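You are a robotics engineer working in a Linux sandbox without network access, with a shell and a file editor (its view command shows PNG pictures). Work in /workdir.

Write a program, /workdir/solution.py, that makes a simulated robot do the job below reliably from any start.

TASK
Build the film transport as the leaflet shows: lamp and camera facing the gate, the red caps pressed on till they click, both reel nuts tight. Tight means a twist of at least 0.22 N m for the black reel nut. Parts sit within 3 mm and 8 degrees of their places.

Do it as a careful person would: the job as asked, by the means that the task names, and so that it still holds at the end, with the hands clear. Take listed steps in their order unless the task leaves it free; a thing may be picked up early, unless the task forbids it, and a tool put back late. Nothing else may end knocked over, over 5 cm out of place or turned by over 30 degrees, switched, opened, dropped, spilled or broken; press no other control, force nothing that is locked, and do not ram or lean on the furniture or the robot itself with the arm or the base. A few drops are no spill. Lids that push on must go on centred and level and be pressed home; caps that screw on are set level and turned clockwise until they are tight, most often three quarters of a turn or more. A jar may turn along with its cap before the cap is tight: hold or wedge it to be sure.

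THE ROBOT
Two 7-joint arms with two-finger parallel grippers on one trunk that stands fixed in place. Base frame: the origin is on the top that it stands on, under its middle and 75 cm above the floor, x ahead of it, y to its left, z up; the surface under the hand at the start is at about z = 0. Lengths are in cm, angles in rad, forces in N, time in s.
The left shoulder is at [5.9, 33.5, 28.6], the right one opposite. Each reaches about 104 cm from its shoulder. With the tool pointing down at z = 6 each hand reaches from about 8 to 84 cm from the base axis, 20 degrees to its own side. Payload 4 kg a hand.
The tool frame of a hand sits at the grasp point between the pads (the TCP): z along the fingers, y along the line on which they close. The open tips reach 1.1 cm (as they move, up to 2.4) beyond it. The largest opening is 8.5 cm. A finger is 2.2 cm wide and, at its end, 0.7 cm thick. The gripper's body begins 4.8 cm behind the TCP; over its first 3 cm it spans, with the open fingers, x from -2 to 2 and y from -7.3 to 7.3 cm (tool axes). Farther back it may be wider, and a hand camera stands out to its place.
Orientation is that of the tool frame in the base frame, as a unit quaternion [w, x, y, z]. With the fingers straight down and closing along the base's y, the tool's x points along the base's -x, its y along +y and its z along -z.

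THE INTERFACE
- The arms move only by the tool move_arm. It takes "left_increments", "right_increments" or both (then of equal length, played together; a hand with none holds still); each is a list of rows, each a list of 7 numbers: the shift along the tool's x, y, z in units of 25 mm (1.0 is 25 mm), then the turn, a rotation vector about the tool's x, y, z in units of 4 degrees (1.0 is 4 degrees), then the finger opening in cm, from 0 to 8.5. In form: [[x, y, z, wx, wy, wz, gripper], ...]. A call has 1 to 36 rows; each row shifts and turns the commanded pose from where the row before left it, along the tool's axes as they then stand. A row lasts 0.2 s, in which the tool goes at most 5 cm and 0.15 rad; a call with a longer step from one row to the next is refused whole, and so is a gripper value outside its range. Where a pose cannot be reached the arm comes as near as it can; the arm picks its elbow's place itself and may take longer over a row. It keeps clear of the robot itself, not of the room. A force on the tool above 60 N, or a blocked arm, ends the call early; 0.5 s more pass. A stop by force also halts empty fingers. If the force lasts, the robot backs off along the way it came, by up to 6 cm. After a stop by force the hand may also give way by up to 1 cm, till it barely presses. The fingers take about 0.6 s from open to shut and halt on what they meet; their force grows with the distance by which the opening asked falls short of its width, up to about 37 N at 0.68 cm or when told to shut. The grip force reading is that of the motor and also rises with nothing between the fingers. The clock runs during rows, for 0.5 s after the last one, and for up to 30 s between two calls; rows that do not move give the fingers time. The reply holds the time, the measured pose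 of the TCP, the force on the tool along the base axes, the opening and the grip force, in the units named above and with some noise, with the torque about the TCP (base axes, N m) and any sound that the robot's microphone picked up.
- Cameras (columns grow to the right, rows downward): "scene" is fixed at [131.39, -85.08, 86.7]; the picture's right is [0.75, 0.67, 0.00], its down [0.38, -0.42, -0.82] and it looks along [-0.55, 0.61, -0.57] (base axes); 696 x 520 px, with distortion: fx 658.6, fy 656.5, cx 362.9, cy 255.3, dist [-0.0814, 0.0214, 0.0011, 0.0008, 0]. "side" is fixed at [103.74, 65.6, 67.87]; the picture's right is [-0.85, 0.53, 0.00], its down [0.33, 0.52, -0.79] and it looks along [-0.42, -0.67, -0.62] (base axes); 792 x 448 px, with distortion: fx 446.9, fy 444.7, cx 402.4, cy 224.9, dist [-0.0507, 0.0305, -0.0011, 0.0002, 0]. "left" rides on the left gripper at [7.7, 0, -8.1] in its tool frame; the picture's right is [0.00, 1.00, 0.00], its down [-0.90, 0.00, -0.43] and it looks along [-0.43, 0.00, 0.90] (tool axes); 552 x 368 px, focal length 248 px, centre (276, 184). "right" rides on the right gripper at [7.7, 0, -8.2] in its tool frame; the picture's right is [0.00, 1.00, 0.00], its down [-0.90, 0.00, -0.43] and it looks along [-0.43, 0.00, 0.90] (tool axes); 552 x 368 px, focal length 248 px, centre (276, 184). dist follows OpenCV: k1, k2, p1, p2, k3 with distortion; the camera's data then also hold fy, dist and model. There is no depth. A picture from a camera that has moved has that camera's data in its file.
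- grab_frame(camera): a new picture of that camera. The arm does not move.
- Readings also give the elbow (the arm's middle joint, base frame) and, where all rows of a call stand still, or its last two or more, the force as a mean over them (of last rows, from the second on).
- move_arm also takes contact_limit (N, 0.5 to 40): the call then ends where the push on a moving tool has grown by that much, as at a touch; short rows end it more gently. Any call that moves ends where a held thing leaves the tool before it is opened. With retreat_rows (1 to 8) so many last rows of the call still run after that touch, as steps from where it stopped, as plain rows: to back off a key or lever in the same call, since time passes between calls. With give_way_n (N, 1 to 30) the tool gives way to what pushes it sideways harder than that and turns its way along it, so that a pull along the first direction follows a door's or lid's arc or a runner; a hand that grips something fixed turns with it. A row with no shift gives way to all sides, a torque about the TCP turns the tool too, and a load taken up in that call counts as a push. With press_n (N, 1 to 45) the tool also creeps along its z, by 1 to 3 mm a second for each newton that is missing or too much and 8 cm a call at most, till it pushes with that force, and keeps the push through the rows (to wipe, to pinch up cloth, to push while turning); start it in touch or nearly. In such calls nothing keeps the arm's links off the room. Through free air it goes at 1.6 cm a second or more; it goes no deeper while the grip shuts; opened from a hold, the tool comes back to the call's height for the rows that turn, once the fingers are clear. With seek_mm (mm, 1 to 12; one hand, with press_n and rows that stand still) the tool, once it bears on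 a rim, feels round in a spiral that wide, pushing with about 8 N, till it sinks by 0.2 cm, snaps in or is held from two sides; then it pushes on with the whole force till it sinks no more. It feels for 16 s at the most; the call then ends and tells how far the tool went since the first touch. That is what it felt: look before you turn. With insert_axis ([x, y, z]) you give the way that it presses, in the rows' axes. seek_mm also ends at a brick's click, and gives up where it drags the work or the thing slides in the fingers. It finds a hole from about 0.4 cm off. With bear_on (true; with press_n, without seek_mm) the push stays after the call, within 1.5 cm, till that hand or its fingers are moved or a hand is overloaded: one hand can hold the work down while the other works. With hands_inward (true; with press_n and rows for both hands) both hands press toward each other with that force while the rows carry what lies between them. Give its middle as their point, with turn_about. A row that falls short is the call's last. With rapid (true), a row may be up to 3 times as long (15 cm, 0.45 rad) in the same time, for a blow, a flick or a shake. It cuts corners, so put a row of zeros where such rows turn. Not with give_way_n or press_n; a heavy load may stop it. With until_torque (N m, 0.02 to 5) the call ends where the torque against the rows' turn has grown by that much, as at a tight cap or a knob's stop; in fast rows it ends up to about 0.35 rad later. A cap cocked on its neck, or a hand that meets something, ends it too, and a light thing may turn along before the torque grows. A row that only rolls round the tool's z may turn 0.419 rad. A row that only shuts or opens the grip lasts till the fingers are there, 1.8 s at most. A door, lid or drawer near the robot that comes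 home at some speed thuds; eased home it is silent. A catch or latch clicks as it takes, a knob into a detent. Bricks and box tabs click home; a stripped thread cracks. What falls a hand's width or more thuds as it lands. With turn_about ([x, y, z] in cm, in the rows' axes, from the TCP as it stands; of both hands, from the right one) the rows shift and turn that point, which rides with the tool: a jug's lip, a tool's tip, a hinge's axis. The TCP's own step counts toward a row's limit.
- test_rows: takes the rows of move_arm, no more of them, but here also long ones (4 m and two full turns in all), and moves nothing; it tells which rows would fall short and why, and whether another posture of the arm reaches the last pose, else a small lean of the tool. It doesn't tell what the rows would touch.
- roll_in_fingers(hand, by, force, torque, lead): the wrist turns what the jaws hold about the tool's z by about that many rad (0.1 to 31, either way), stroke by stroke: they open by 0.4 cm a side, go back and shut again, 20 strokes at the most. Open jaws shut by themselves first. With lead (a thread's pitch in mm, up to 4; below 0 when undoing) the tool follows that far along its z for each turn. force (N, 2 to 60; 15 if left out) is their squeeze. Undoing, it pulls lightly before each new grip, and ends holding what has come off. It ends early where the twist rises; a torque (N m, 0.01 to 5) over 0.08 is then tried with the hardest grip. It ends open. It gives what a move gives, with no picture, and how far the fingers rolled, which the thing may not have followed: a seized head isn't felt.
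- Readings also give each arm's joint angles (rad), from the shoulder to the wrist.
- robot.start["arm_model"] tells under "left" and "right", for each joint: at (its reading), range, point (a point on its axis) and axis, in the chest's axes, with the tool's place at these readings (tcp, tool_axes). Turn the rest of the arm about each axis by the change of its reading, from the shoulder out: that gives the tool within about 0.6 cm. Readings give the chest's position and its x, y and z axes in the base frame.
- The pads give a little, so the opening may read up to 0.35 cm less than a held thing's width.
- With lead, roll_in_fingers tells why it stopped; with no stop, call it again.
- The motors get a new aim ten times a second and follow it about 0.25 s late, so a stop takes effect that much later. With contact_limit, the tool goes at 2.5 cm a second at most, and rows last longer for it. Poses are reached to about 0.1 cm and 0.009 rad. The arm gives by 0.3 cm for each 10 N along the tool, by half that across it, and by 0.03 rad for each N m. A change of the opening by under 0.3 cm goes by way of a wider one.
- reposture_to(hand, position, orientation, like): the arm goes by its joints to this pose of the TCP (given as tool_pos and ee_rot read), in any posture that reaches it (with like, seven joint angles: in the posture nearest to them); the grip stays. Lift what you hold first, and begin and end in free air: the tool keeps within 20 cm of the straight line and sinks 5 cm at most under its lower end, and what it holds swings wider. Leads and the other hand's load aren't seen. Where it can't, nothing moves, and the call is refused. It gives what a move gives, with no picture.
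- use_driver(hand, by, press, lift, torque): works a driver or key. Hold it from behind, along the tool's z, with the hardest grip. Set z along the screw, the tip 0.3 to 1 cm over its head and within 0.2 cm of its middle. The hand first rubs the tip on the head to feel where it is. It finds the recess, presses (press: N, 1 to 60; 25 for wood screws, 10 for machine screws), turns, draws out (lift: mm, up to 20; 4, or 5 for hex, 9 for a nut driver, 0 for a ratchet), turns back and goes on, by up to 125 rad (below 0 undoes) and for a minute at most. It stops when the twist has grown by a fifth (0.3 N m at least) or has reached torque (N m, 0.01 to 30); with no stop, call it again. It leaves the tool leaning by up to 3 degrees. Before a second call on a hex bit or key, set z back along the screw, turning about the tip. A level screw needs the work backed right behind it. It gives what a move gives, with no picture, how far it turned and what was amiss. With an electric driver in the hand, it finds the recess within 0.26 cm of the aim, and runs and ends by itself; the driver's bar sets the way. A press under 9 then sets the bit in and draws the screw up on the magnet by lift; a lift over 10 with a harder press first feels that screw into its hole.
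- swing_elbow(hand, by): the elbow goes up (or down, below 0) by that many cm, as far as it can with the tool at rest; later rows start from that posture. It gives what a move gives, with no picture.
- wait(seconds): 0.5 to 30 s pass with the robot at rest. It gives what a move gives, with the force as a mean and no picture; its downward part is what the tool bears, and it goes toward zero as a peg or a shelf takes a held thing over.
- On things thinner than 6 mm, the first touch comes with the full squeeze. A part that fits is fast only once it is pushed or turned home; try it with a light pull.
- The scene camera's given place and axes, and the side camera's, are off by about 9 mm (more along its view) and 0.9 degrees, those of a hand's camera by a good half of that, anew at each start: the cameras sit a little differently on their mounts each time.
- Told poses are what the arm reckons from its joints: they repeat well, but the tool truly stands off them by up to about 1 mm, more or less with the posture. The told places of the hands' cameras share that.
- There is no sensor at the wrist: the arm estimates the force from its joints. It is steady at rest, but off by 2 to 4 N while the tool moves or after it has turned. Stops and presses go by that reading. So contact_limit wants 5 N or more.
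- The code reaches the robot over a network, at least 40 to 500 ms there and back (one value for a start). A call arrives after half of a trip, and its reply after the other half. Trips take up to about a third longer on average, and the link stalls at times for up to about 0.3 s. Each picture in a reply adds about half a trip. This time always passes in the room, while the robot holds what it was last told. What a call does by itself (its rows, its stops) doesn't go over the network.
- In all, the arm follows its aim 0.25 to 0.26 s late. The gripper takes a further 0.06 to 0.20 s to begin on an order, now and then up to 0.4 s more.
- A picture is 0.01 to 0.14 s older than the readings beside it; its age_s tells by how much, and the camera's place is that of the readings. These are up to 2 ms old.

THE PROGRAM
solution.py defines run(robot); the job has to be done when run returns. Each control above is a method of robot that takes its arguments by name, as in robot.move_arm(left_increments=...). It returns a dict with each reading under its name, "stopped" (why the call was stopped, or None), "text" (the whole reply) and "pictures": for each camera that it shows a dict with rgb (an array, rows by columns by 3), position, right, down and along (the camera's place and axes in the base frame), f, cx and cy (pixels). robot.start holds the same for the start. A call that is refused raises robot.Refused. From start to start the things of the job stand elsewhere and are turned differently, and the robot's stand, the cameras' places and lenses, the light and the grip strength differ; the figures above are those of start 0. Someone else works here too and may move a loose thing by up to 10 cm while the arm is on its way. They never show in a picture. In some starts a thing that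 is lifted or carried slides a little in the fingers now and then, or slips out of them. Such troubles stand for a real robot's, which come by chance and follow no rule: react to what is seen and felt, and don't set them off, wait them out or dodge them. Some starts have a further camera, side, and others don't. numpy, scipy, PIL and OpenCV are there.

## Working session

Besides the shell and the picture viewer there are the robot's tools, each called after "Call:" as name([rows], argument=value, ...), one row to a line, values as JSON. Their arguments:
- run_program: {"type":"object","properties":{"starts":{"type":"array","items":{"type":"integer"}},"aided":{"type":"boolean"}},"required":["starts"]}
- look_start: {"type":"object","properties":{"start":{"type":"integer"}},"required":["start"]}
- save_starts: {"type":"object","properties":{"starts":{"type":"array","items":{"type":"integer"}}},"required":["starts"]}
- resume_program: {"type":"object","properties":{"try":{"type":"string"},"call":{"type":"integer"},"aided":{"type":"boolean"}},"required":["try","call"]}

Start 0 reads:
time_s: 0.0
left_tool_pos: [43.23, 15.71, 27.03]
left_ee_rot: [0.0, 0.0, 1.0, 0.0]
left_force: [0.0, 0.0, 0.0]
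left_wrist_torque: [0.0, 0.0, 0.0]
left_grip_width: 8.52
left_grasp_force: 0.0
left_joint angles: [-0.113, 0.374, -0.759, 1.632, 0.269, 1.243, 2.443]
left_elbow: [20.81, 35.39, 67.89]
right_tool_pos: [41.9, -18.8, 34.89]
right_ee_rot: [0.001, 0.002, 1.0, 0.002]
right_force: [0.0, 0.0, 0.0]
right_wrist_torque: [0.0, 0.0, 0.0]
right_grip_width: 8.52
right_grasp_force: 0.0
right_joint angles: [-0.396, 0.328, -1.059, 1.503, 0.284, 1.475, 2.471]
right_elbow: [17.7, -38.79, 68.59]
chest position: [-0.02, 0.0, 28.56]
chest axes: [[1.0, 0.0, 0.0], [0.0, 1.0, 0.0], [0.0, 0.0, 1.0]]
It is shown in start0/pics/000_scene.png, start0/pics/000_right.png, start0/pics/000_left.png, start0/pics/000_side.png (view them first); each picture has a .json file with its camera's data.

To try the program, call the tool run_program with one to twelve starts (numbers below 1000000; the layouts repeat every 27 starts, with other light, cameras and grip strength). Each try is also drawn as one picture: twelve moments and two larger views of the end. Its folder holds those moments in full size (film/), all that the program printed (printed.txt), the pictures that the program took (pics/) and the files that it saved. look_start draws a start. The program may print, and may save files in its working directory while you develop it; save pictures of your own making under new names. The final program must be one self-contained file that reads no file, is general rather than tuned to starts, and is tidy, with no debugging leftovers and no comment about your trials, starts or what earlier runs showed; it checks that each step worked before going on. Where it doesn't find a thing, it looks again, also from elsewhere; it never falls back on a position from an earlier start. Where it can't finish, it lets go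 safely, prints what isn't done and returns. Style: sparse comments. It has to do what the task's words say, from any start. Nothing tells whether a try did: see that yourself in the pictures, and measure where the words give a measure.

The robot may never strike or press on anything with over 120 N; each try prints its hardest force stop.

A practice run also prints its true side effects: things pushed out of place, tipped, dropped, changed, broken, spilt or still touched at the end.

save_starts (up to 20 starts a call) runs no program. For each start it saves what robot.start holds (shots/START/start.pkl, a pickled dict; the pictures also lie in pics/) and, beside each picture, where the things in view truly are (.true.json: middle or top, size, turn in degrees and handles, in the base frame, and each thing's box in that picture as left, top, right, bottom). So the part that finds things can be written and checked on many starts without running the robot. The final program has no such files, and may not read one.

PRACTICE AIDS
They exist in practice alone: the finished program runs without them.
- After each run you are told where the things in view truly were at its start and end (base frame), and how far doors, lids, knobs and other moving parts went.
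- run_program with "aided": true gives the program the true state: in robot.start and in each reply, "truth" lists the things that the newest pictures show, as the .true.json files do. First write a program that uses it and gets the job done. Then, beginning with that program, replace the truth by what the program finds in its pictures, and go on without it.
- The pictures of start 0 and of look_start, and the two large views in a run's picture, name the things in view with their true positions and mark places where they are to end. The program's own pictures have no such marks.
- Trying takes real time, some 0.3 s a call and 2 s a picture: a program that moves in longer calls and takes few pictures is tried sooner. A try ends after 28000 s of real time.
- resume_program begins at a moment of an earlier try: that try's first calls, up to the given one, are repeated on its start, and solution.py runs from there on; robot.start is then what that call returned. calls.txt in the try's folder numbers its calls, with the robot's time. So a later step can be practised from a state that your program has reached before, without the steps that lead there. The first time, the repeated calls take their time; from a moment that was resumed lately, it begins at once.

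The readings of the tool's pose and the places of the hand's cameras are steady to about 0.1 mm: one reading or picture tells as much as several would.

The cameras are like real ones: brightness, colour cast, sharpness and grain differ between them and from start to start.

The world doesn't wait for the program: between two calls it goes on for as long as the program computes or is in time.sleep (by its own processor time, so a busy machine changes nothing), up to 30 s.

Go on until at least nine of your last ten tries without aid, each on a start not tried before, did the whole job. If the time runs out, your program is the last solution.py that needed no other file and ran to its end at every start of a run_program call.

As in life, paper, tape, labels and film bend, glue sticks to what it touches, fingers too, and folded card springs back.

```bash
cd /workdir && ls -laR . | head -60 && cat start0/pics/*.json | head -150; nproc; free -g; python3 -V
```

```text
.:
total 16
drwxr-xr-x  4 agent agent 4096 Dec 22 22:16 .
drwxr-xr-x 22 root  root  4096 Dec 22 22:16 ..
drwxr-xr-x  2 agent agent 4096 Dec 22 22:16 pics
drwxr-xr-x  3 agent agent 4096 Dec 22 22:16 start0

./pics:
total 8
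drwxr-xr-x 2 agent agent 4096 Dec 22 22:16 .
drwxr-xr-x 4 agent agent 4096 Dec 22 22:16 ..

./start0:
total 12
drwxr-xr-x 3 agent agent 4096 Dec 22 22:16 .
drwxr-xr-x 4 agent agent 4096 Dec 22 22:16 ..
drwxr-xr-x 2 agent agent 4096 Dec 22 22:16 pics

./start0/pics:
total 1776
drwxr-xr-x 2 agent agent   4096 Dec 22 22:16 .
drwxr-xr-x 3 agent agent   4096 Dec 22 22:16 ..
-rw-r--r-- 1 agent agent    193 Jan  1  1970 000_left.json
-rw-r--r-- 1 agent agent 277334 Jan  1  1970 000_left.png
-rw-r--r-- 1 agent agent    190 Jan  1  1970 000_right.json
-rw-r--r-- 1 agent agent 307901 Jan  1  1970 000_right.png
-rw-r--r-- 1 agent agent    272 Jan  1  1970 000_scene.json
-rw-r--r-- 1 agent agent 634309 Jan  1  1970 000_scene.png
-rw-r--r-- 1 agent agent    273 Jan  1  1970 000_side.json
-rw-r--r-- 1 agent agent 566219 Jan  1  1970 000_side.png
{"position": [35.46, 15.78, 35.21], "right": [0.0016, 1.0, -0.0008], "down": [0.9027, -0.001, 0.4302], "along": [0.4302, -0.0014, -0.9027], "f": 248.5, "cx": 276.0, "cy": 184.0, "age_s": 0.048}{"position": [34.23, -18.87, 43.04], "right": [0.0039, 1.0, 0.0019], "down": [0.9025, -0.0043, 0.4306], "along": [0.4306, 0.0, -0.9025], "f": 248.5, "cx": 276.0, "cy": 184.0, "age_s": 0.035}{"position": [131.39, -85.08, 86.7], "right": [0.7451, 0.667, 0.0], "down": [0.3803, -0.4249, -0.8215], "along": [-0.5479, 0.6121, -0.5702], "f": 658.6, "cx": 362.9, "cy": 255.3, "fy": 656.5, "dist": [-0.0814, 0.0214, 0.0011, 0.0008, 0], "model": "radial", "age_s": 0.019}{"position": [103.74, 65.6, 67.87], "right": [-0.8464, 0.5326, 0.0], "down": [0.3294, 0.5235, -0.7858], "along": [-0.4185, -0.665, -0.6185], "f": 446.9, "cx": 402.4, "cy": 224.9, "fy": 444.7, "dist": [-0.0507, 0.0305, -0.0011, 0.0002, 0], "model": "radial", "age_s": 0.031}2
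               total        used        free      shared  buff/cache   available
Mem:               3           0           3           0           0           3
Swap:              0           0           0
Python 3.13.15
```

View /workdir/start0/pics/000_scene.png

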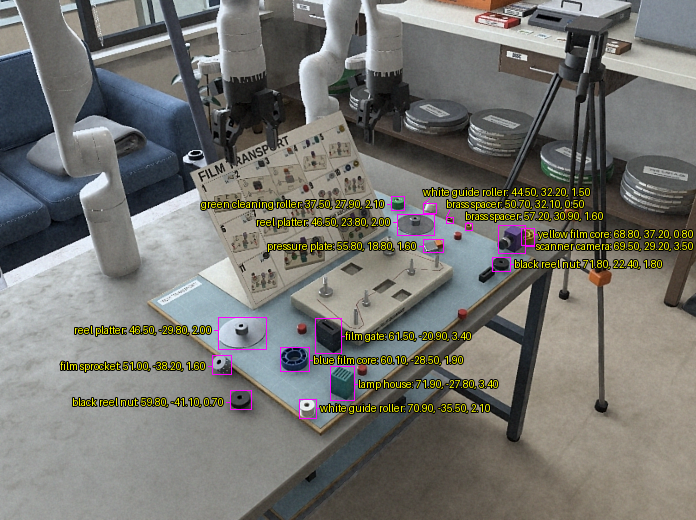

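View /workdir/start0/pics/000_right.png

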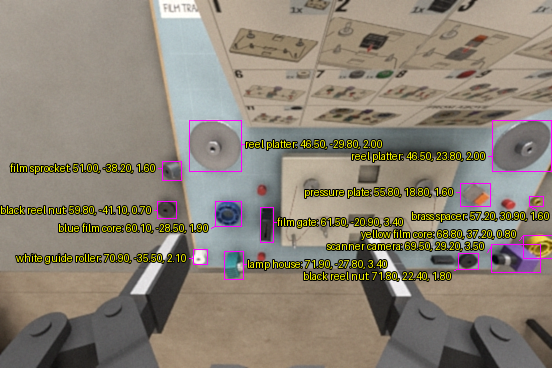

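View /workdir/start0/pics/000_left.png

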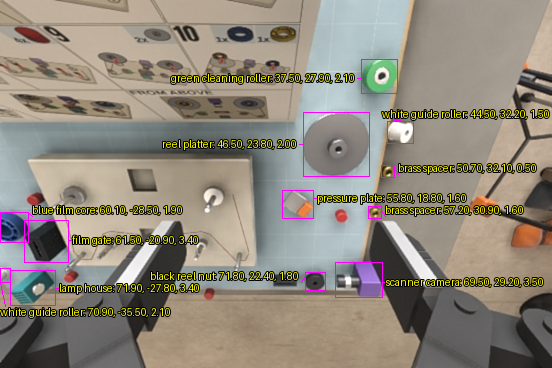

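View /workdir/start0/pics/000_side.png

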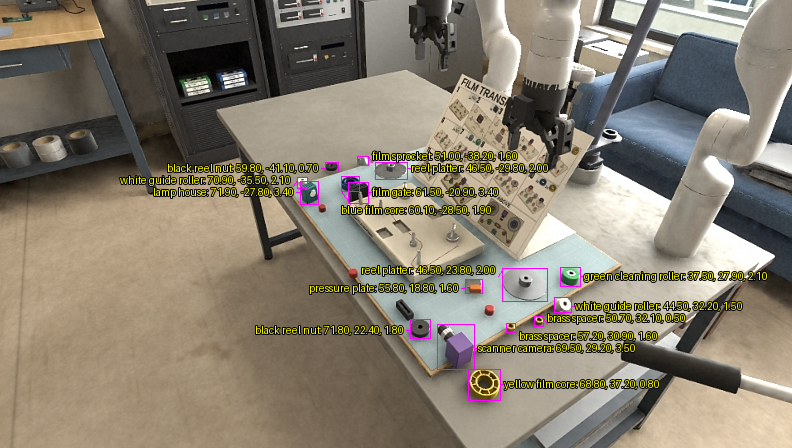

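Call:
save_starts(starts=[0,1,2,3,4,5,6,7,8,9,10,11,12,13,14,15,16,17,18,19])

```text
shots/0: start.pkl, pics/000_scene.true.json, pics/000_right.true.json, pics/000_left.true.json, pics/000_side.true.json
shots/1: start.pkl, pics/000_scene.true.json, pics/000_right.true.json, pics/000_left.true.json, pics/000_side.true.json
shots/2: start.pkl, pics/000_scene.true.json, pics/000_right.true.json, pics/000_left.true.json, pics/000_side.true.json
shots/3: start.pkl, pics/000_scene.true.json, pics/000_right.true.json, pics/000_left.true.json, pics/000_side.true.json
shots/4: start.pkl, pics/000_scene.true.json, pics/000_right.true.json, pics/000_left.true.json, pics/000_side.true.json
shots/5: start.pkl, pics/000_scene.true.json, pics/000_right.true.json, pics/000_left.true.json, pics/000_side.true.json
shots/6: start.pkl, pics/000_scene.true.json, pics/000_right.true.json, pics/000_left.true.json, pics/000_side.true.json
shots/7: start.pkl, pics/000_scene.true.json, pics/000_right.true.json, pics/000_left.true.json, pics/000_side.true.json
shots/8: start.pkl, pics/000_scene.true.json, pics/000_right.true.json, pics/000_left.true.json, pics/000_side.true.json
shots/9: start.pkl, pics/000_scene.true.json, pics/000_right.true.json, pics/000_left.true.json, pics/000_side.true.json
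shots/10: start.pkl, pics/000_scene.true.json, pics/000_right.true.json, pics/000_left.true.json, pics/000_side.true.json
shots/11: start.pkl, pics/000_scene.true.json, pics/000_right.true.json, pics/000_left.true.json, pics/000_side.true.json
shots/12: start.pkl, pics/000_scene.true.json, pics/000_right.true.json, pics/000_left.true.json, pics/000_side.true.json
shots/13: start.pkl, pics/000_scene.true.json, pics/000_right.true.json, pics/000_left.true.json, pics/000_side.true.json
shots/14: start.pkl, pics/000_scene.true.json, pics/000_right.true.json, pics/000_left.true.json, pics/000_side.true.json
shots/15: start.pkl, pics/000_scene.true.json, pics/000_right.true.json, pics/000_left.true.json, pics/000_side.true.json
shots/16: start.pkl, pics/000_scene.true.json, pics/000_right.true.json, pics/000_left.true.json, pics/000_side.true.json
shots/17: start.pkl, pics/000_scene.true.json, pics/000_right.true.json, pics/000_left.true.json, pics/000_side.true.json
shots/18: start.pkl, pics/000_scene.true.json, pics/000_right.true.json, pics/000_left.true.json, pics/000_side.true.json
shots/19: start.pkl, pics/000_scene.true.json, pics/000_right.true.json, pics/000_left.true.json, pics/000_side.true.json
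```

Call:
save_starts(starts=[20,21,22,23,24,25,26,27,28,29,30,31,32,33,34,35,36,37,38,39])

```text
shots/20: start.pkl, pics/000_scene.true.json, pics/000_right.true.json, pics/000_left.true.json, pics/000_side.true.json
shots/21: start.pkl, pics/000_scene.true.json, pics/000_right.true.json, pics/000_left.true.json, pics/000_side.true.json
shots/22: start.pkl, pics/000_scene.true.json, pics/000_right.true.json, pics/000_left.true.json, pics/000_side.true.json
shots/23: start.pkl, pics/000_scene.true.json, pics/000_right.true.json, pics/000_left.true.json, pics/000_side.true.json
shots/24: start.pkl, pics/000_scene.true.json, pics/000_right.true.json, pics/000_left.true.json, pics/000_side.true.json
shots/25: start.pkl, pics/000_scene.true.json, pics/000_right.true.json, pics/000_left.true.json, pics/000_side.true.json
shots/26: start.pkl, pics/000_scene.true.json, pics/000_right.true.json, pics/000_left.true.json, pics/000_side.true.json
shots/27: start.pkl, pics/000_scene.true.json, pics/000_right.true.json, pics/000_left.true.json, pics/000_side.true.json
shots/28: start.pkl, pics/000_scene.true.json, pics/000_right.true.json, pics/000_left.true.json, pics/000_side.true.json
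shots/29: start.pkl, pics/000_scene.true.json, pics/000_right.true.json, pics/000_left.true.json, pics/000_side.true.json
shots/30: start.pkl, pics/000_scene.true.json, pics/000_right.true.json, pics/000_left.true.json, pics/000_side.true.json
shots/31: start.pkl, pics/000_scene.true.json, pics/000_right.true.json, pics/000_left.true.json, pics/000_side.true.json
shots/32: start.pkl, pics/000_scene.true.json, pics/000_right.true.json, pics/000_left.true.json, pics/000_side.true.json
shots/33: start.pkl, pics/000_scene.true.json, pics/000_right.true.json, pics/000_left.true.json, pics/000_side.true.json
shots/34: start.pkl, pics/000_scene.true.json, pics/000_right.true.json, pics/000_left.true.json, pics/000_side.true.json
shots/35: start.pkl, pics/000_scene.true.json, pics/000_right.true.json, pics/000_left.true.json, pics/000_side.true.json
shots/36: start.pkl, pics/000_scene.true.json, pics/000_right.true.json, pics/000_left.true.json, pics/000_side.true.json
shots/37: start.pkl, pics/000_scene.true.json, pics/000_right.true.json, pics/000_left.true.json, pics/000_side.true.json
shots/38: start.pkl, pics/000_scene.true.json, pics/000_right.true.json, pics/000_left.true.json, pics/000_side.true.json
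shots/39: start.pkl, pics/000_scene.true.json, pics/000_right.true.json, pics/000_left.true.json, pics/000_side.true.json
```

```bash
cd /workdir && ls shots/0 shots/0/pics; cat shots/0/pics/000_scene.true.json; echo; python3 -c "
import pickle
d=pickle.load(open('shots/0/start.pkl','rb'))
for k,v in d.items():
    if k=='pictures':
        for c,p in v.items(): print(c,{a:(b if a!='rgb' else b.shape) for a,b in p.items()})
    else: print(k,':',v)
"
```

```text
shots/0:
pics
start.pkl

shots/0/pics:
000_left.json
000_left.png
000_left.true.json
000_right.json
000_right.png
000_right.true.json
000_scene.json
000_scene.png
000_scene.true.json
000_side.json
000_side.png
000_side.true.json
{"time_s": 0.0, "things": [{"name": "reel platter", "centre": [46.5, -29.8, 2.0], "size": [9.2, 9.2, 1.9], "yaw": 90.0, "tilt": 0, "foot_top_z": [1.1, 3.0], "box": [218, 317, 266, 349]}, {"name": "yellow film core", "centre": [68.8, 37.2, 0.8], "size": [5.0, 5.0, 1.6], "yaw": -64.0, "tilt": 0, "foot_top_z": [0.0, 1.6], "box": [521, 228, 534, 245]}, {"name": "brass spacer", "centre": [57.2, 30.9, 1.6], "size": [1.6, 1.6, 1.0], "yaw": 66.0, "tilt": 0, "foot_top_z": [1.1, 2.1], "box": [465, 223, 472, 230]}, {"name": "white guide roller", "centre": [70.9, -35.5, 2.1], "size": [2.6, 2.4, 2.0], "yaw": -110.0, "tilt": 0, "foot_top_z": [1.1, 3.1], "box": [299, 399, 316, 418]}, {"name": "reel platter", "centre": [46.5, 23.8, 2.0], "size": [9.2, 9.2, 1.9], "yaw": 90.0, "tilt": 0, "foot_top_z": [1.1, 3.0], "box": [397, 214, 434, 235]}, {"name": "blue film core", "centre": [60.1, -28.5, 1.9], "size": [5.0, 5.0, 1.6], "yaw": 100.0, "tilt": 0, "foot_top_z": [1.1, 2.7], "box": [280, 347, 309, 371]}, {"name": "brass spacer", "centre": [50.7, 32.1, 0.5], "size": [1.6, 1.6, 1.0], "yaw": 2.0, "tilt": 0, "foot_top_z":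 [0.0, 1.0], "box": [446, 217, 453, 223]}, {"name": "white guide roller", "centre": [44.5, 32.2, 1.5], "size": [2.6, 2.4, 2.0], "yaw": -69.0, "tilt": 33, "foot_top_z": [-0.2, 3.2], "box": [423, 203, 436, 213]}, {"name": "green cleaning roller", "centre": [37.5, 27.9, 2.1], "size": [3.6, 3.6, 2.0], "yaw": -43.0, "tilt": 0, "foot_top_z": [1.1, 3.1], "box": [391, 196, 404, 210]}, {"name": "film sprocket", "centre": [51.0, -38.2, 1.6], "size": [2.9, 2.9, 2.0], "yaw": 168.0, "tilt": 29, "foot_top_z": [-0.2, 3.3], "box": [212, 355, 231, 374]}, {"name": "film gate", "centre": [61.5, -20.9, 3.4], "size": [4.8, 2.2, 4.6], "yaw": -3.0, "tilt": 0, "foot_top_z": [1.1, 5.7], "box": [315, 318, 341, 353]}, {"name": "pressure plate", "centre": [55.8, 18.8, 1.6], "size": [3.1, 1.2, 4.1], "yaw": 146.0, "tilt": 80, "foot_top_z": [0.7, 2.5], "box": [423, 239, 443, 252]}, {"name": "lamp house", "centre": [71.9, -27.8, 3.4], "size": [3.4, 3.2, 4.6], "yaw": 10.0, "tilt": 0, "foot_top_z": [1.1, 5.7], "box": [330, 366, 354, 400]}, {"name": "scanner camera", "centre": [69.5, 29.2, 3.5], "size": [3.4, 6.9, 4.8], "yaw": -1.0, "tilt": 0, "foot_top_z": [1.1, 5.9], "box": [498, 225, 525, 253]}, {"name": "black reel nut", "centre": [59.8, -41.1, 0.7], "size": [3.6, 3.6, 1.4], "yaw": -82.0, "tilt": 0, "foot_top_z": [0.0, 1.4], "box": [230, 390, 251, 409]}, {"name": "black reel nut", "centre": [71.8, 22.4, 1.8], "size": [3.6, 3.6, 1.4], "yaw": -85.0, "tilt": 0, "foot_top_z": [1.1, 2.5], "box": [492, 257, 510, 271]}]}
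stopped : None
text : time_s: 0.0
left_tool_pos: [43.23, 15.71, 27.03]
left_ee_rot: [0.0, 0.0, 1.0, 0.0]
left_force: [0.0, 0.0, 0.0]
left_wrist_torque: [0.0, 0.0, 0.0]
left_grip_width: 8.52
left_grasp_force: 0.0
left_joint angles: [-0.113, 0.374, -0.759, 1.632, 0.269, 1.243, 2.443]
left_elbow: [20.81, 35.39, 67.89]
right_tool_pos: [41.9, -18.8, 34.89]
right_ee_rot: [0.001, 0.002, 1.0, 0.002]
right_force: [0.0, 0.0, 0.0]
right_wrist_torque: [0.0, 0.0, 0.0]
right_grip_width: 8.52
right_grasp_force: 0.0
right_joint angles: [-0.396, 0.328, -1.059, 1.503, 0.284, 1.475, 2.471]
right_elbow: [17.7, -38.79, 68.59]
chest position: [-0.02, 0.0, 28.56]
chest axes: [[1.0, 0.0, 0.0], [0.0, 1.0, 0.0], [0.0, 0.0, 1.0]]
time_s : 0.0
left_tool_pos : [43.23, 15.71, 27.03]
left_ee_rot : [0.0, 0.0, 1.0, 0.0]
left_force : [0.0, 0.0, 0.0]
left_wrist_torque : [0.0, 0.0, 0.0]
left_grip_width : 8.52
left_grasp_force : 0.0
left_joint angles : [-0.113, 0.374, -0.759, 1.632, 0.269, 1.243, 2.443]
left_elbow : [20.81, 35.39, 67.89]
right_tool_pos : [41.9, -18.8, 34.89]
right_ee_rot : [0.001, 0.002, 1.0, 0.002]
right_force : [0.0, 0.0, 0.0]
right_wrist_torque : [0.0, 0.0, 0.0]
right_grip_width : 8.52
right_grasp_force : 0.0
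right_joint angles : [-0.396, 0.328, -1.059, 1.503, 0.284, 1.475, 2.471]
right_elbow : [17.7, -38.79, 68.59]
chest position : [-0.02, 0.0, 28.56]
chest axes : [[1.0, 0.0, 0.0], [0.0, 1.0, 0.0], [0.0, 0.0, 1.0]]
scene {'position': array([131.39, -85.08,  86.7 ]), 'right': array([0.7451, 0.667 , 0.    ]), 'down': array([ 0.3803, -0.4249, -0.8215]), 'along': array([-0.5479,  0.6121, -0.5702]), 'f': 658.6, 'cx': 362.9, 'cy': 255.3, 'fy': 656.5, 'dist': array([-0.0814,  0.0214,  0.0011,  0.0008,  0.    ]), 'model': 'radial', 'age_s': 0.019, 'rgb': (520, 696, 3)}
right {'position': array([ 34.23, -18.87,  43.04]), 'right': array([0.0039, 1.    , 0.0019]), 'down': array([ 0.9025, -0.0043,  0.4306]), 'along': array([ 0.4306,  0.    , -0.9025]), 'f': 248.5, 'cx': 276.0, 'cy': 184.0, 'age_s': 0.035, 'rgb': (368, 552, 3)}
left {'position': array([35.46, 15.78, 35.21]), 'right': array([ 1.6e-03,  1.0e+00, -8.0e-04]), 'down': array([ 0.9027, -0.001 ,  0.4302]), 'along': array([ 0.4302, -0.0014, -0.9027]), 'f': 248.5, 'cx': 276.0, 'cy': 184.0, 'age_s': 0.048, 'rgb': (368, 552, 3)}
side {'position': array([103.74,  65.6 ,  67.87]), 'right': array([-0.8464,  0.5326,  0.    ]), 'down': array([ 0.3294,  0.5235, -0.7858]), 'along': array([-0.4185, -0.665 , -0.6185]), 'f': 446.9, 'cx': 402.4, 'cy': 224.9, 'fy': 444.7, 'dist': array([-0.0507,  0.0305, -0.0011,  0.0002,  0.    ]), 'model': 'radial', 'age_s': 0.031, 'rgb': (448, 792, 3)}
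arm_model : {'left': {'at': [-0.11275, 0.37402, -0.75869, 1.63206, 0.26878, 1.24285, 2.44311], 'range': [[-3.05433, 3.05433], [-2.19911, 2.19911], [-3.05433, 3.05433], [0.03491, 2.53073], [-3.05433, 3.05433], [-2.04204, 2.04204], [-3.05433, 3.05433]], 'point': [[6.0, 33.0, -12.83], [5.94, 33.53, 0.0], [13.51, 35.03, 19.59], [20.79, 35.39, 39.33], [35.55, 22.19, 32.79], [43.22, 15.73, 29.38], [43.21, 15.71, 12.63]], 'axis': [[0.0, 0.0, -1.0], [-0.1125, 0.9937, 0.0], [0.3631, 0.0411, 0.9309], [0.5547, 0.7932, -0.2514], [0.725, -0.609, -0.3216], [0.6432, 0.7657, 0.0001], [0.0005, -0.0003, -1.0]], 'slides': [False, False, False, False, False, False, False], 'tcp': [43.22, 15.71, -1.57], 'tool_axes': [[-1.0, 0.0003, -0.0005], [0.0003, 1.0, -0.0003], [0.0005, -0.0003, -1.0]]}, 'right': {'at': [-0.39602, 0.32777, -1.05994, 1.50343, 0.28466, 1.4748, 2.47139], 'range': [[-3.05433, 3.05433], [-2.19911, 2.19911], [-3.05433, 3.05433], [0.03491, 2.53073], [-3.05433, 3.05433], [-2.04204, 2.04204], [-3.05433, 3.05433]], 'point': [[6.0, -33.0, -12.83], [5.79, -33.5, 0.0], [11.8, -36.7, 19.92], [17.68, -38.82, 40.02], [33.61, -25.48, 38.25], [41.88, -18.94, 37.26], [41.89, -18.88, 20.52]], 'axis': [[0.0, 0.0, 1.0], [0.3857, 0.9226, 0.0], [-0.2971, 0.1242, -0.9467], [-0.5733, 0.7697, 0.2809], [-0.7818, -0.6165, 0.0933], [-0.6191, 0.7853, 0.0013], [-0.0012, -0.0026, 1.0]], 'slides': [False, False, False, False, False, False, False], 'tcp': [41.91, -18.84, 6.31], 'tool_axes': [[-1.0, 0.0027, -0.0012], [0.0027, 1.0, 0.0026], [0.0012, 0.0026, -1.0]]}}
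```

```bash
cd /workdir && mkdir -p v && cat > up.py <<'EOF'
import sys, cv2
# up.py in out x0 y0 x1 y1 scale
a=sys.argv
im=cv2.imread(a[1])
x0,y0,x1,y1=map(int,a[3:7]); s=float(a[7])
cv2.imwrite(a[2],cv2.resize(im[y0:y1,x0:x1],None,fx=s,fy=s,interpolation=cv2.INTER_CUBIC))
EOF
python3 up.py shots/0/pics/000_scene.png v/a.png 140 100 560 440 3.5
python3 - <<'EOF'
import cv2, numpy as np
ims=[cv2.resize(cv2.imread(f'/workdir/shots/{i}/pics/000_scene.png'),(640,480)) for i in range(1,10)]
cv2.imwrite('/workdir/v/b.png',np.vstack([np.hstack(ims[i*3:i*3+3]) for i in range(3)]))
EOF
```

```text
(no output)
```

View /workdir/v/a.png

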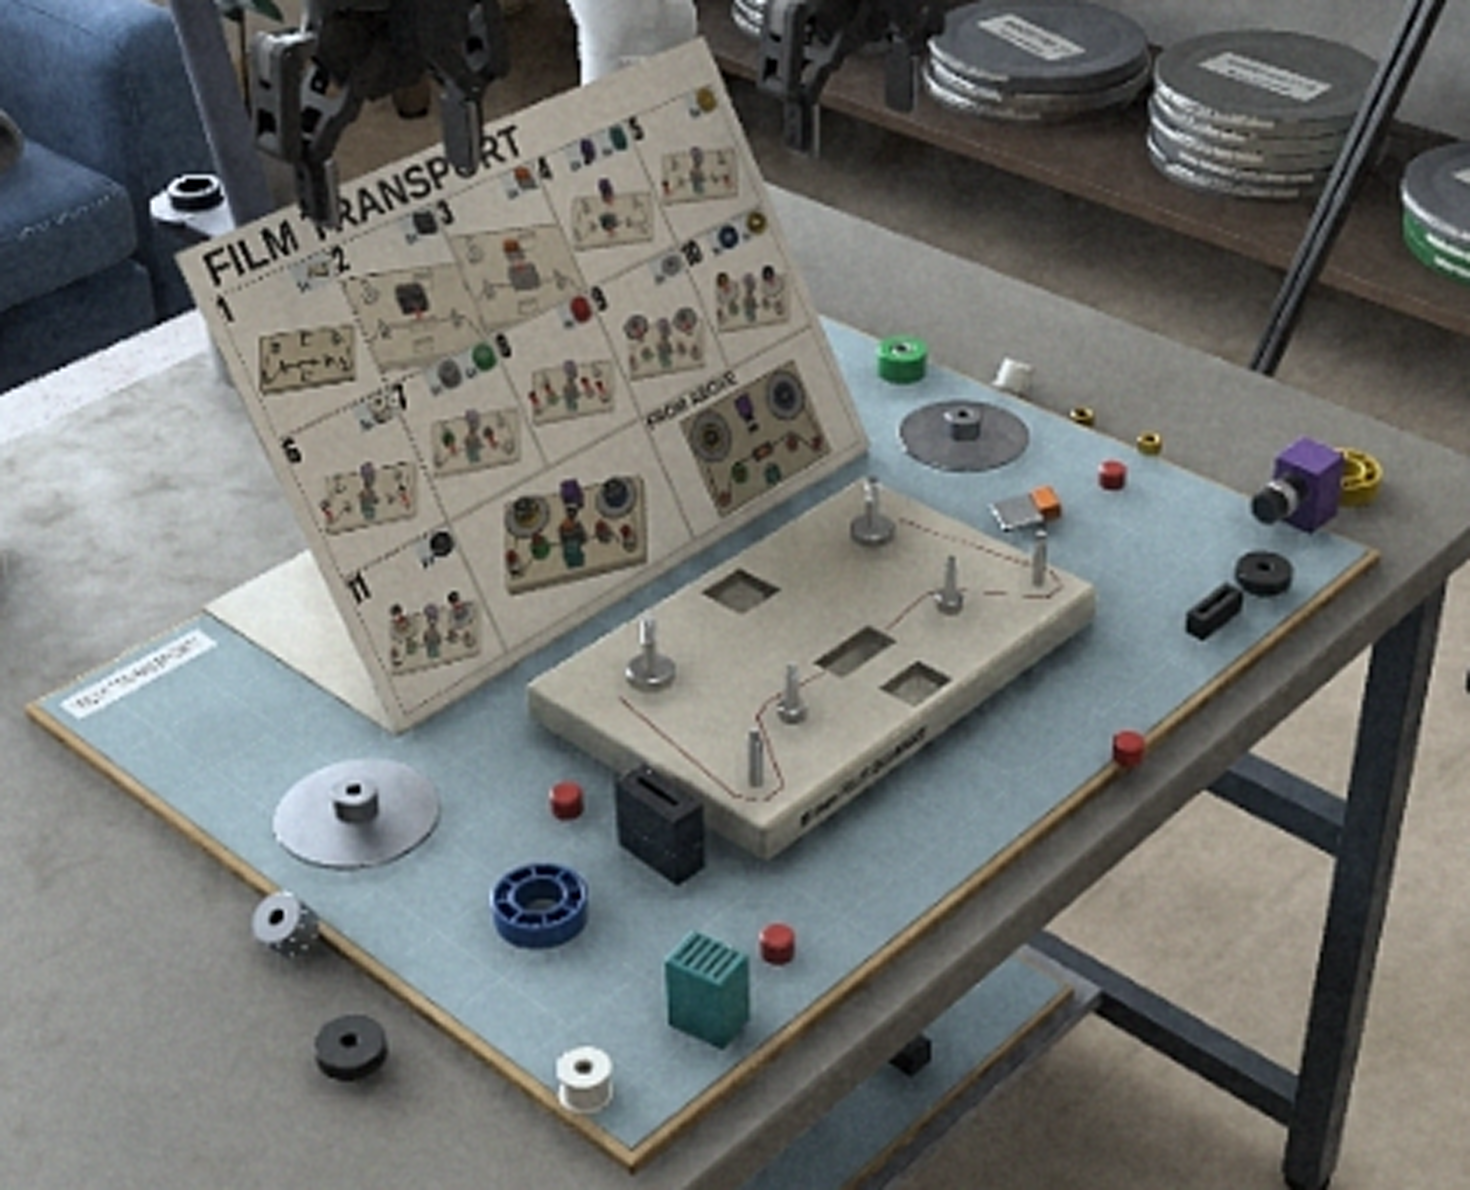

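View /workdir/v/b.png

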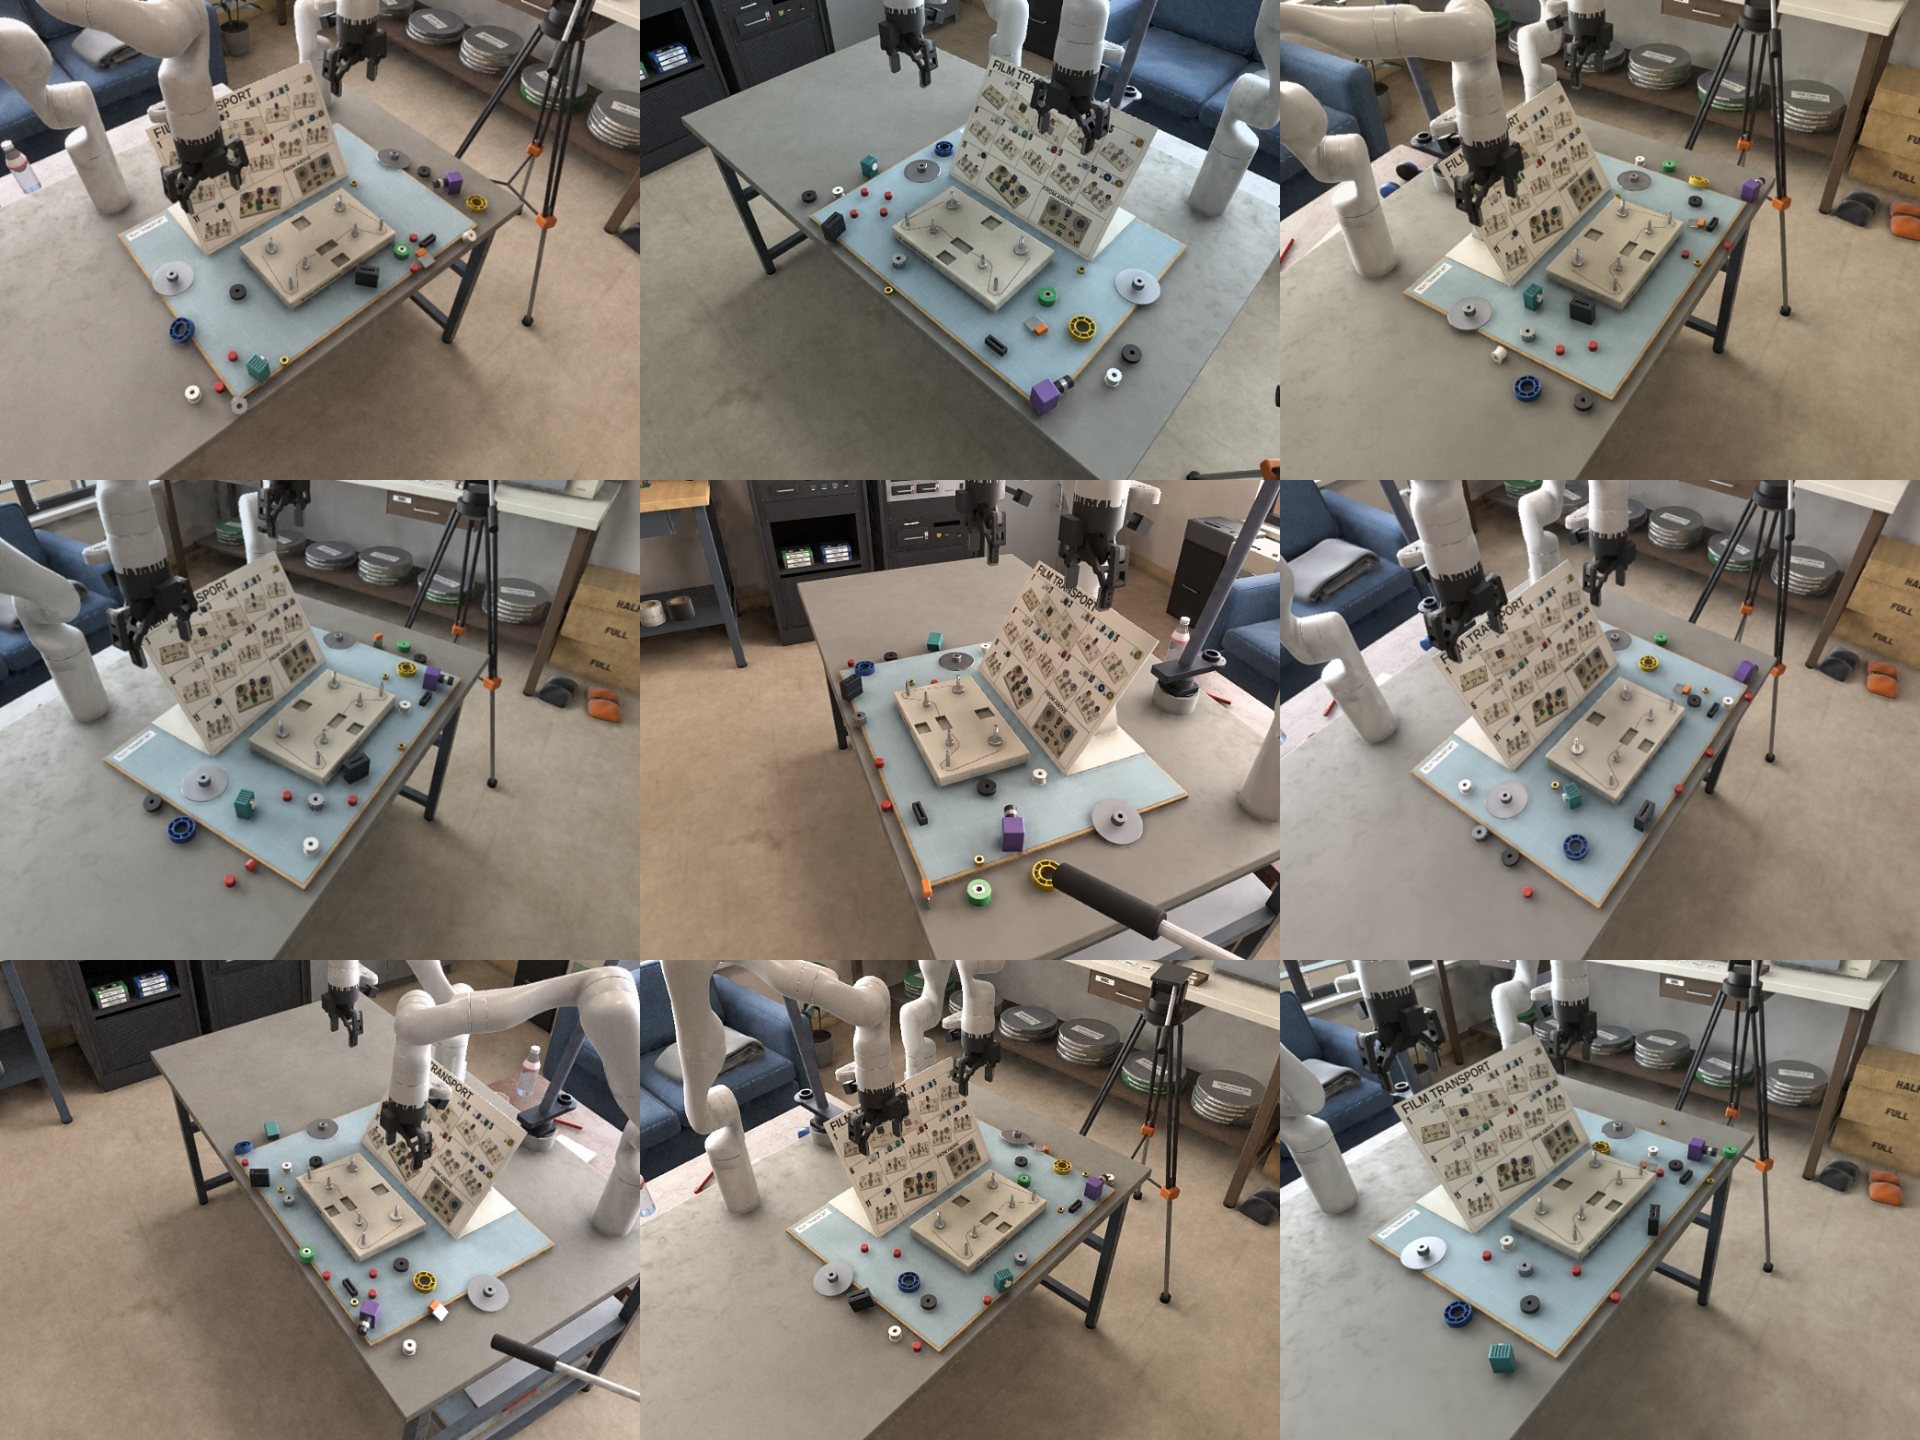

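```bash
cd /workdir && cat > truth.py <<'EOF'
import json,glob
def truth(s):
    out=[]
    for f in sorted(glob.glob(f'/workdir/shots/{s}/pics/*.true.json')):
        for t in json.load(open(f))['things']:
            if not any(o['name']==t['name'] and o.get('centre')==t.get('centre') for o in out): out.append(t)
    return out
if __name__=='__main__':
    import collections
    D=collections.defaultdict(list)
    for s in range(27):
        for t in truth(s): D[t['name']].append((s,t))
    for n,l in D.items():
        print('##',n,len(l),{tuple(t['size']) for s,t in l}, {k for s,t in l for k in t}-{'name','centre','size','yaw','tilt','foot_top_z','box'})
        print('; '.join(f"{s}:{t['centre'][0]:.0f},{t['centre'][1]:.0f},{t['centre'][2]}"+(f" T{t['tilt']}" if t['tilt'] else '') for s,t in l))
EOF
python3 truth.py
```

```text
## reel platter 54 {(9.2, 9.2, 1.9)} set()
0:46,-30,2.0; 0:46,24,2.0; 1:39,-33,2.0; 1:40,32,1.8 T11; 2:46,-25,2.0; 2:42,34,2.0; 3:35,-34,2.0; 3:42,24,2.0; 4:46,-35,2.0; 4:40,23,2.0; 5:42,-35,2.0; 5:35,26,2.0 T14; 6:46,-30,2.0; 6:37,26,2.0; 7:49,-34,2.0; 7:46,33,1.7 T9; 8:45,-34,1.7 T10; 8:42,36,2.0 T14; 9:38,-33,2.0; 9:46,27,2.0; 10:39,-37,2.0; 10:40,30,2.0; 11:47,-38,1.9 T12; 11:40,30,2.0; 12:37,-32,2.0; 12:48,28,2.0; 13:40,-37,2.0; 13:41,32,1.8 T11; 14:42,-35,2.0; 14:42,19,2.0; 15:46,-20,2.0; 15:46,34,2.0; 16:48,-29,1.7 T9; 16:44,35,2.0; 17:45,-43,1.8 T11; 17:40,24,2.0; 18:54,-22,2.0; 18:46,29,2.0; 19:39,-35,2.0; 19:42,30,2.0; 20:46,-35,2.0; 20:45,32,1.8 T12; 21:35,-33,2.0; 21:33,28,2.0; 22:37,-38,2.0; 22:42,24,2.0; 23:42,-35,2.0; 23:51,16,2.0; 24:36,-36,2.0; 24:35,27,2.0; 25:57,-30,2.0; 25:44,22,2.0; 26:42,-24,2.0; 26:42,39,2.0
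## yellow film core 27 {(5.0, 5.0, 1.6)} set()
0:69,37,0.8; 1:66,36,0.8; 2:58,31,1.9; 3:56,32,1.7 T22; 4:63,20,1.9; 5:52,31,0.8; 6:50,22,1.9; 7:57,24,1.9; 8:60,33,1.9; 9:48,16,1.9; 10:57,19,1.9; 11:48,20,1.9; 12:57,26,1.9; 13:49,17,1.9; 14:61,15,1.9; 15:74,18,1.9; 16:63,44,0.8; 17:54,21,1.9; 18:49,38,1.4 T14; 19:68,37,0.8; 20:56,32,1.6 T20; 21:46,29,1.9; 22:48,14,1.9; 23:45,29,0.8; 24:50,23,1.9; 25:55,19,1.9; 26:64,44,0.8
## brass spacer 54 {(1.6, 1.6, 1.0)} set()
0:57,31,1.6; 0:51,32,0.5; 1:70,-26,1.6; 1:42,17,1.6; 2:46,23,1.6; 2:76,-2,0.5; 3:42,15,1.6; 3:69,3,1.6; 4:60,15,1.6; 4:74,-5,1.6; 5:56,-29,1.6; 5:61,25,1.6; 6:53,-22,1.6; 6:67,22,1.6; 7:73,21,1.6; 7:71,-18,1.6; 8:70,19,1.6; 8:66,35,1.6; 9:54,38,0.5; 9:77,20,0.5; 10:75,-14,1.6; 10:75,-24,1.6; 11:71,-8,1.6; 11:69,22,1.6; 12:77,23,0.5; 12:59,18,1.6; 13:77,12,0.5; 13:64,31,1.6; 14:61,-26,1.6; 14:68,-26,1.6; 15:49,26,1.6; 15:77,1,0.5; 16:76,26,0.5; 16:69,17,1.6; 17:70,6,1.6; 17:49,30,0.5; 18:60,30,1.6; 18:67,46,0.5; 19:74,5,1.6; 19:77,18,0.5; 20:74,10,1.6; 20:77,26,0.5; 21:59,7,1.6; 21:64,22,1.6; 22:74,-17,1.6; 22:75,14,1.6; 23:72,19,0.5; 23:64,-7,1.6; 24:71,-27,0.5; 24:69,1,1.6; 25:75,-5,1.6; 25:77,-1,0.7 T90; 26:62,25,1.6; 26:66,24,1.6
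## white guide roller 54 {(2.6, 2.4, 2.0)} set()
0:71,-36,2.1; 0:44,32,1.5 T33; 1:64,-42,1.0; 1:72,26,1.5 T32; 2:66,-33,1.0; 2:62,41,1.0; 3:47,-40,1.2 T90; 3:38,33,1.0; 4:72,-36,2.1; 4:69,6,2.1; 5:32,-36,2.1; 5:43,12,2.1; 6:38,-33,2.1; 6:74,21,2.1; 7:66,-24,2.1; 7:69,35,1.0; 8:66,-35,1.0; 8:72,38,1.0; 9:51,-22,2.1; 9:60,22,2.1; 10:61,-40,1.2 T90; 10:55,32,1.6 T39; 11:67,-39,1.0; 11:55,20,2.1; 12:71,-28,2.1; 12:37,27,2.1; 13:60,-39,1.0; 13:64,16,2.1; 14:52,-30,2.1; 14:40,27,1.0; 15:69,-21,2.1; 15:42,42,1.0; 16:77,-7,1.5 T30; 16:75,44,1.0; 17:71,-16,2.1; 17:75,21,2.1; 18:62,-31,2.1; 18:67,39,1.2 T90; 19:75,-9,2.1; 19:66,23,2.1; 20:57,-40,1.0; 20:69,17,2.1; 21:61,-6,2.1; 21:59,22,2.1; 22:75,-33,2.1; 22:72,21,2.1; 23:48,-43,1.5 T29; 23:40,19,2.1; 24:71,-40,1.0; 24:51,33,1.0; 25:77,-30,1.5 T31; 25:64,29,1.2 T90; 26:66,-26,2.1; 26:77,29,1.5 T30
## blue film core 27 {(5.0, 5.0, 1.6)} set()
0:60,-28,1.9; 1:51,-38,1.7 T24; 2:37,-27,1.9; 3:56,-43,0.8; 4:50,-45,0.8; 5:64,-39,1.9; 6:65,-30,1.9; 7:72,-38,1.5 T18; 8:58,-24,1.9; 9:55,-40,0.8; 10:50,-41,0.8; 11:58,-38,1.7 T21; 12:62,-26,1.9; 13:67,-32,1.9; 14:59,-32,1.9; 15:57,-19,1.9; 16:63,-27,1.9; 17:56,-34,1.9; 18:51,-35,0.8; 19:49,-22,1.9; 20:75,-41,0.8; 21:55,-40,0.8; 22:57,-47,0.8; 23:60,-47,0.8; 24:51,-24,1.9; 25:63,-47,0.8; 26:51,-26,1.9
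## green cleaning roller 27 {(3.6, 3.6, 2.0)} set()
0:38,28,2.1; 1:65,10,2.1; 2:57,22,2.1; 3:46,35,1.0; 4:57,31,1.0; 5:63,30,1.0; 6:47,34,1.0; 7:75,4,2.1; 8:56,21,2.1; 9:76,34,1.0; 10:71,11,2.1; 11:75,29,2.1; 12:73,12,2.1; 13:72,37,1.0; 14:55,30,1.0; 15:64,31,2.1; 16:59,36,2.1; 17:68,19,2.1; 18:55,31,2.1; 19:49,20,2.1; 20:68,35,1.0; 21:60,30,2.1; 22:73,32,1.0; 23:56,29,1.0; 24:65,12,2.1; 25:59,30,1.0; 26:73,37,2.1
## film sprocket 27 {(2.9, 2.9, 2.0)} set()
0:51,-38,1.6 T29; 1:72,-37,1.6 T35; 2:71,-6,2.1; 3:49,-33,2.1; 4:68,-27,2.1; 5:70,-18,2.1; 6:47,-39,1.0; 7:71,-13,2.1; 8:73,-2,2.1; 9:59,-26,2.1; 10:47,-28,2.1; 11:66,-28,2.1; 12:73,-22,2.1; 13:74,4,2.1; 14:49,-46,1.0; 15:73,-12,2.1; 16:40,-23,2.1; 17:62,-46,1.0; 18:72,-10,2.1; 19:74,-29,2.1; 20:75,-18,2.1; 21:64,-29,2.1; 22:50,-28,2.1; 23:54,-35,2.1; 24:62,-26,2.1; 25:67,-32,2.1; 26:51,-15,2.1
## film gate 27 {(4.8, 2.2, 4.6)} set()
0:62,-21,3.4; 1:66,-1,3.4; 2:75,-22,3.4; 3:56,-23,3.4; 4:70,-17,3.4; 5:70,-29,3.4; 6:73,-18,3.4; 7:74,-23,3.4; 8:55,-35,2.8 T14; 9:74,-2,3.4; 10:65,-30,3.4; 11:60,-30,3.4; 12:65,-41,1.1 T90; 13:63,-22,3.4; 14:33,-37,3.4; 15:64,-29,2.9 T19; 16:72,-30,2.3; 17:74,-41,3.4; 18:66,-28,3.4; 19:62,-22,3.4; 20:67,-21,3.4; 21:44,-22,3.4; 22:71,-27,3.4; 23:61,-30,3.4; 24:59,-42,2.3; 25:61,-41,3.4; 26:59,-30,1.1 T90
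## pressure plate 27 {(3.1, 1.2, 4.1)} set()
0:56,19,1.6 T80; 1:69,13,1.5 T76; 2:63,25,1.6 T80; 3:63,16,1.6 T80; 4:50,28,2.1; 5:71,28,2.1; 6:62,19,1.6 T80; 7:59,31,1.4 T64; 8:50,37,1.1 T99; 9:62,16,1.6 T80; 10:71,3,1.6 T80; 11:70,13,1.6 T80; 12:64,36,2.1; 13:59,31,1.4 T103; 14:69,31,2.1; 15:64,42,2.1; 16:49,25,1.6 T80; 17:75,-14,1.6 T80; 18:66,20,1.6 T80; 19:68,18,1.6 T80; 20:70,24,1.6 T80; 21:67,-11,0.9 T73; 22:74,9,1.6 T80; 23:70,-15,1.6 T80; 24:52,15,1.6 T80; 25:73,29,2.1; 26:72,13,1.6 T80
## lamp house 27 {(3.4, 3.2, 4.6)} set()
0:72,-28,3.4; 1:69,-30,3.4; 2:55,-34,2.3; 3:45,-26,3.4; 4:58,-35,3.4; 5:43,-46,1.6 T72; 6:58,-22,3.4; 7:62,-40,1.6 T72; 8:75,-10,3.4; 9:69,-42,2.3; 10:54,-24,3.4; 11:48,-24,3.4; 12:46,-22,3.4; 13:75,-31,3.4; 14:67,-33,3.4; 15:71,-29,1.6 T72; 16:71,-25,3.4; 17:64,-34,3.4; 18:75,-3,3.4; 19:59,-40,2.3; 20:54,-23,3.4; 21:61,-41,1.6 T90; 22:71,-40,3.4; 23:70,-27,3.4; 24:46,-42,1.7 T90; 25:71,-38,3.4; 26:64,-18,3.4
## scanner camera 27 {(3.4, 6.9, 4.8)} set()
0:70,29,3.5; 1:57,34,2.4; 2:73,35,3.5; 3:70,36,2.4; 4:72,18,3.5; 5:54,22,3.5; 6:73,35,2.0 T28; 7:74,27,3.5; 8:72,31,3.5; 9:71,27,3.5; 10:75,27,3.5; 11:63,33,2.4; 12:70,27,3.5; 13:62,24,3.5; 14:62,22,3.5; 15:72,42,3.5 T20; 16:74,34,3.5; 17:71,30,2.4; 18:74,40,2.4; 19:74,29,3.5; 20:62,18,3.5; 21:58,38,2.4; 22:59,28,2.4; 23:69,26,3.5; 24:70,31,2.4; 25:71,19,3.5; 26:55,45,2.4
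## black reel nut 54 {(3.6, 3.6, 1.4)} set()
0:60,-41,0.7; 0:72,22,1.8; 1:51,-24,1.8; 1:49,35,0.7; 2:72,-38,0.7; 2:56,41,0.7; 3:66,-40,0.7; 3:59,23,1.8; 4:42,-44,1.0 T13; 4:63,28,0.7; 5:56,-44,0.7; 5:53,11,1.8; 6:56,-39,0.7; 6:66,17,1.8; 7:58,-22,1.8; 7:59,18,1.8; 8:66,-25,1.8; 8:50,27,1.8; 9:65,-32,1.8; 9:68,20,1.8; 10:56,-34,1.8; 10:63,33,0.7; 11:59,-24,1.8; 11:51,33,0.7; 12:55,-39,0.7; 12:69,34,0.7; 13:52,-39,0.7; 13:76,-6,1.4 T39; 14:63,-44,0.7; 14:64,31,0.7; 15:49,-31,0.7; 15:56,45,0.7; 16:49,-20,1.8; 16:58,26,1.8; 17:74,-23,1.8; 17:51,14,1.8; 18:71,-37,0.7; 18:61,42,0.7; 19:66,-40,0.7; 19:56,20,1.8; 20:62,-40,0.7; 20:44,21,1.8; 21:63,-17,1.8; 21:59,10,1.8; 22:57,-37,1.8; 22:65,12,1.8; 23:60,-36,1.8; 23:68,3,1.8; 24:67,-22,1.8; 24:61,26,1.8; 25:75,-46,0.7; 25:57,12,1.8; 26:75,-22,1.8; 26:61,29,1.8
```

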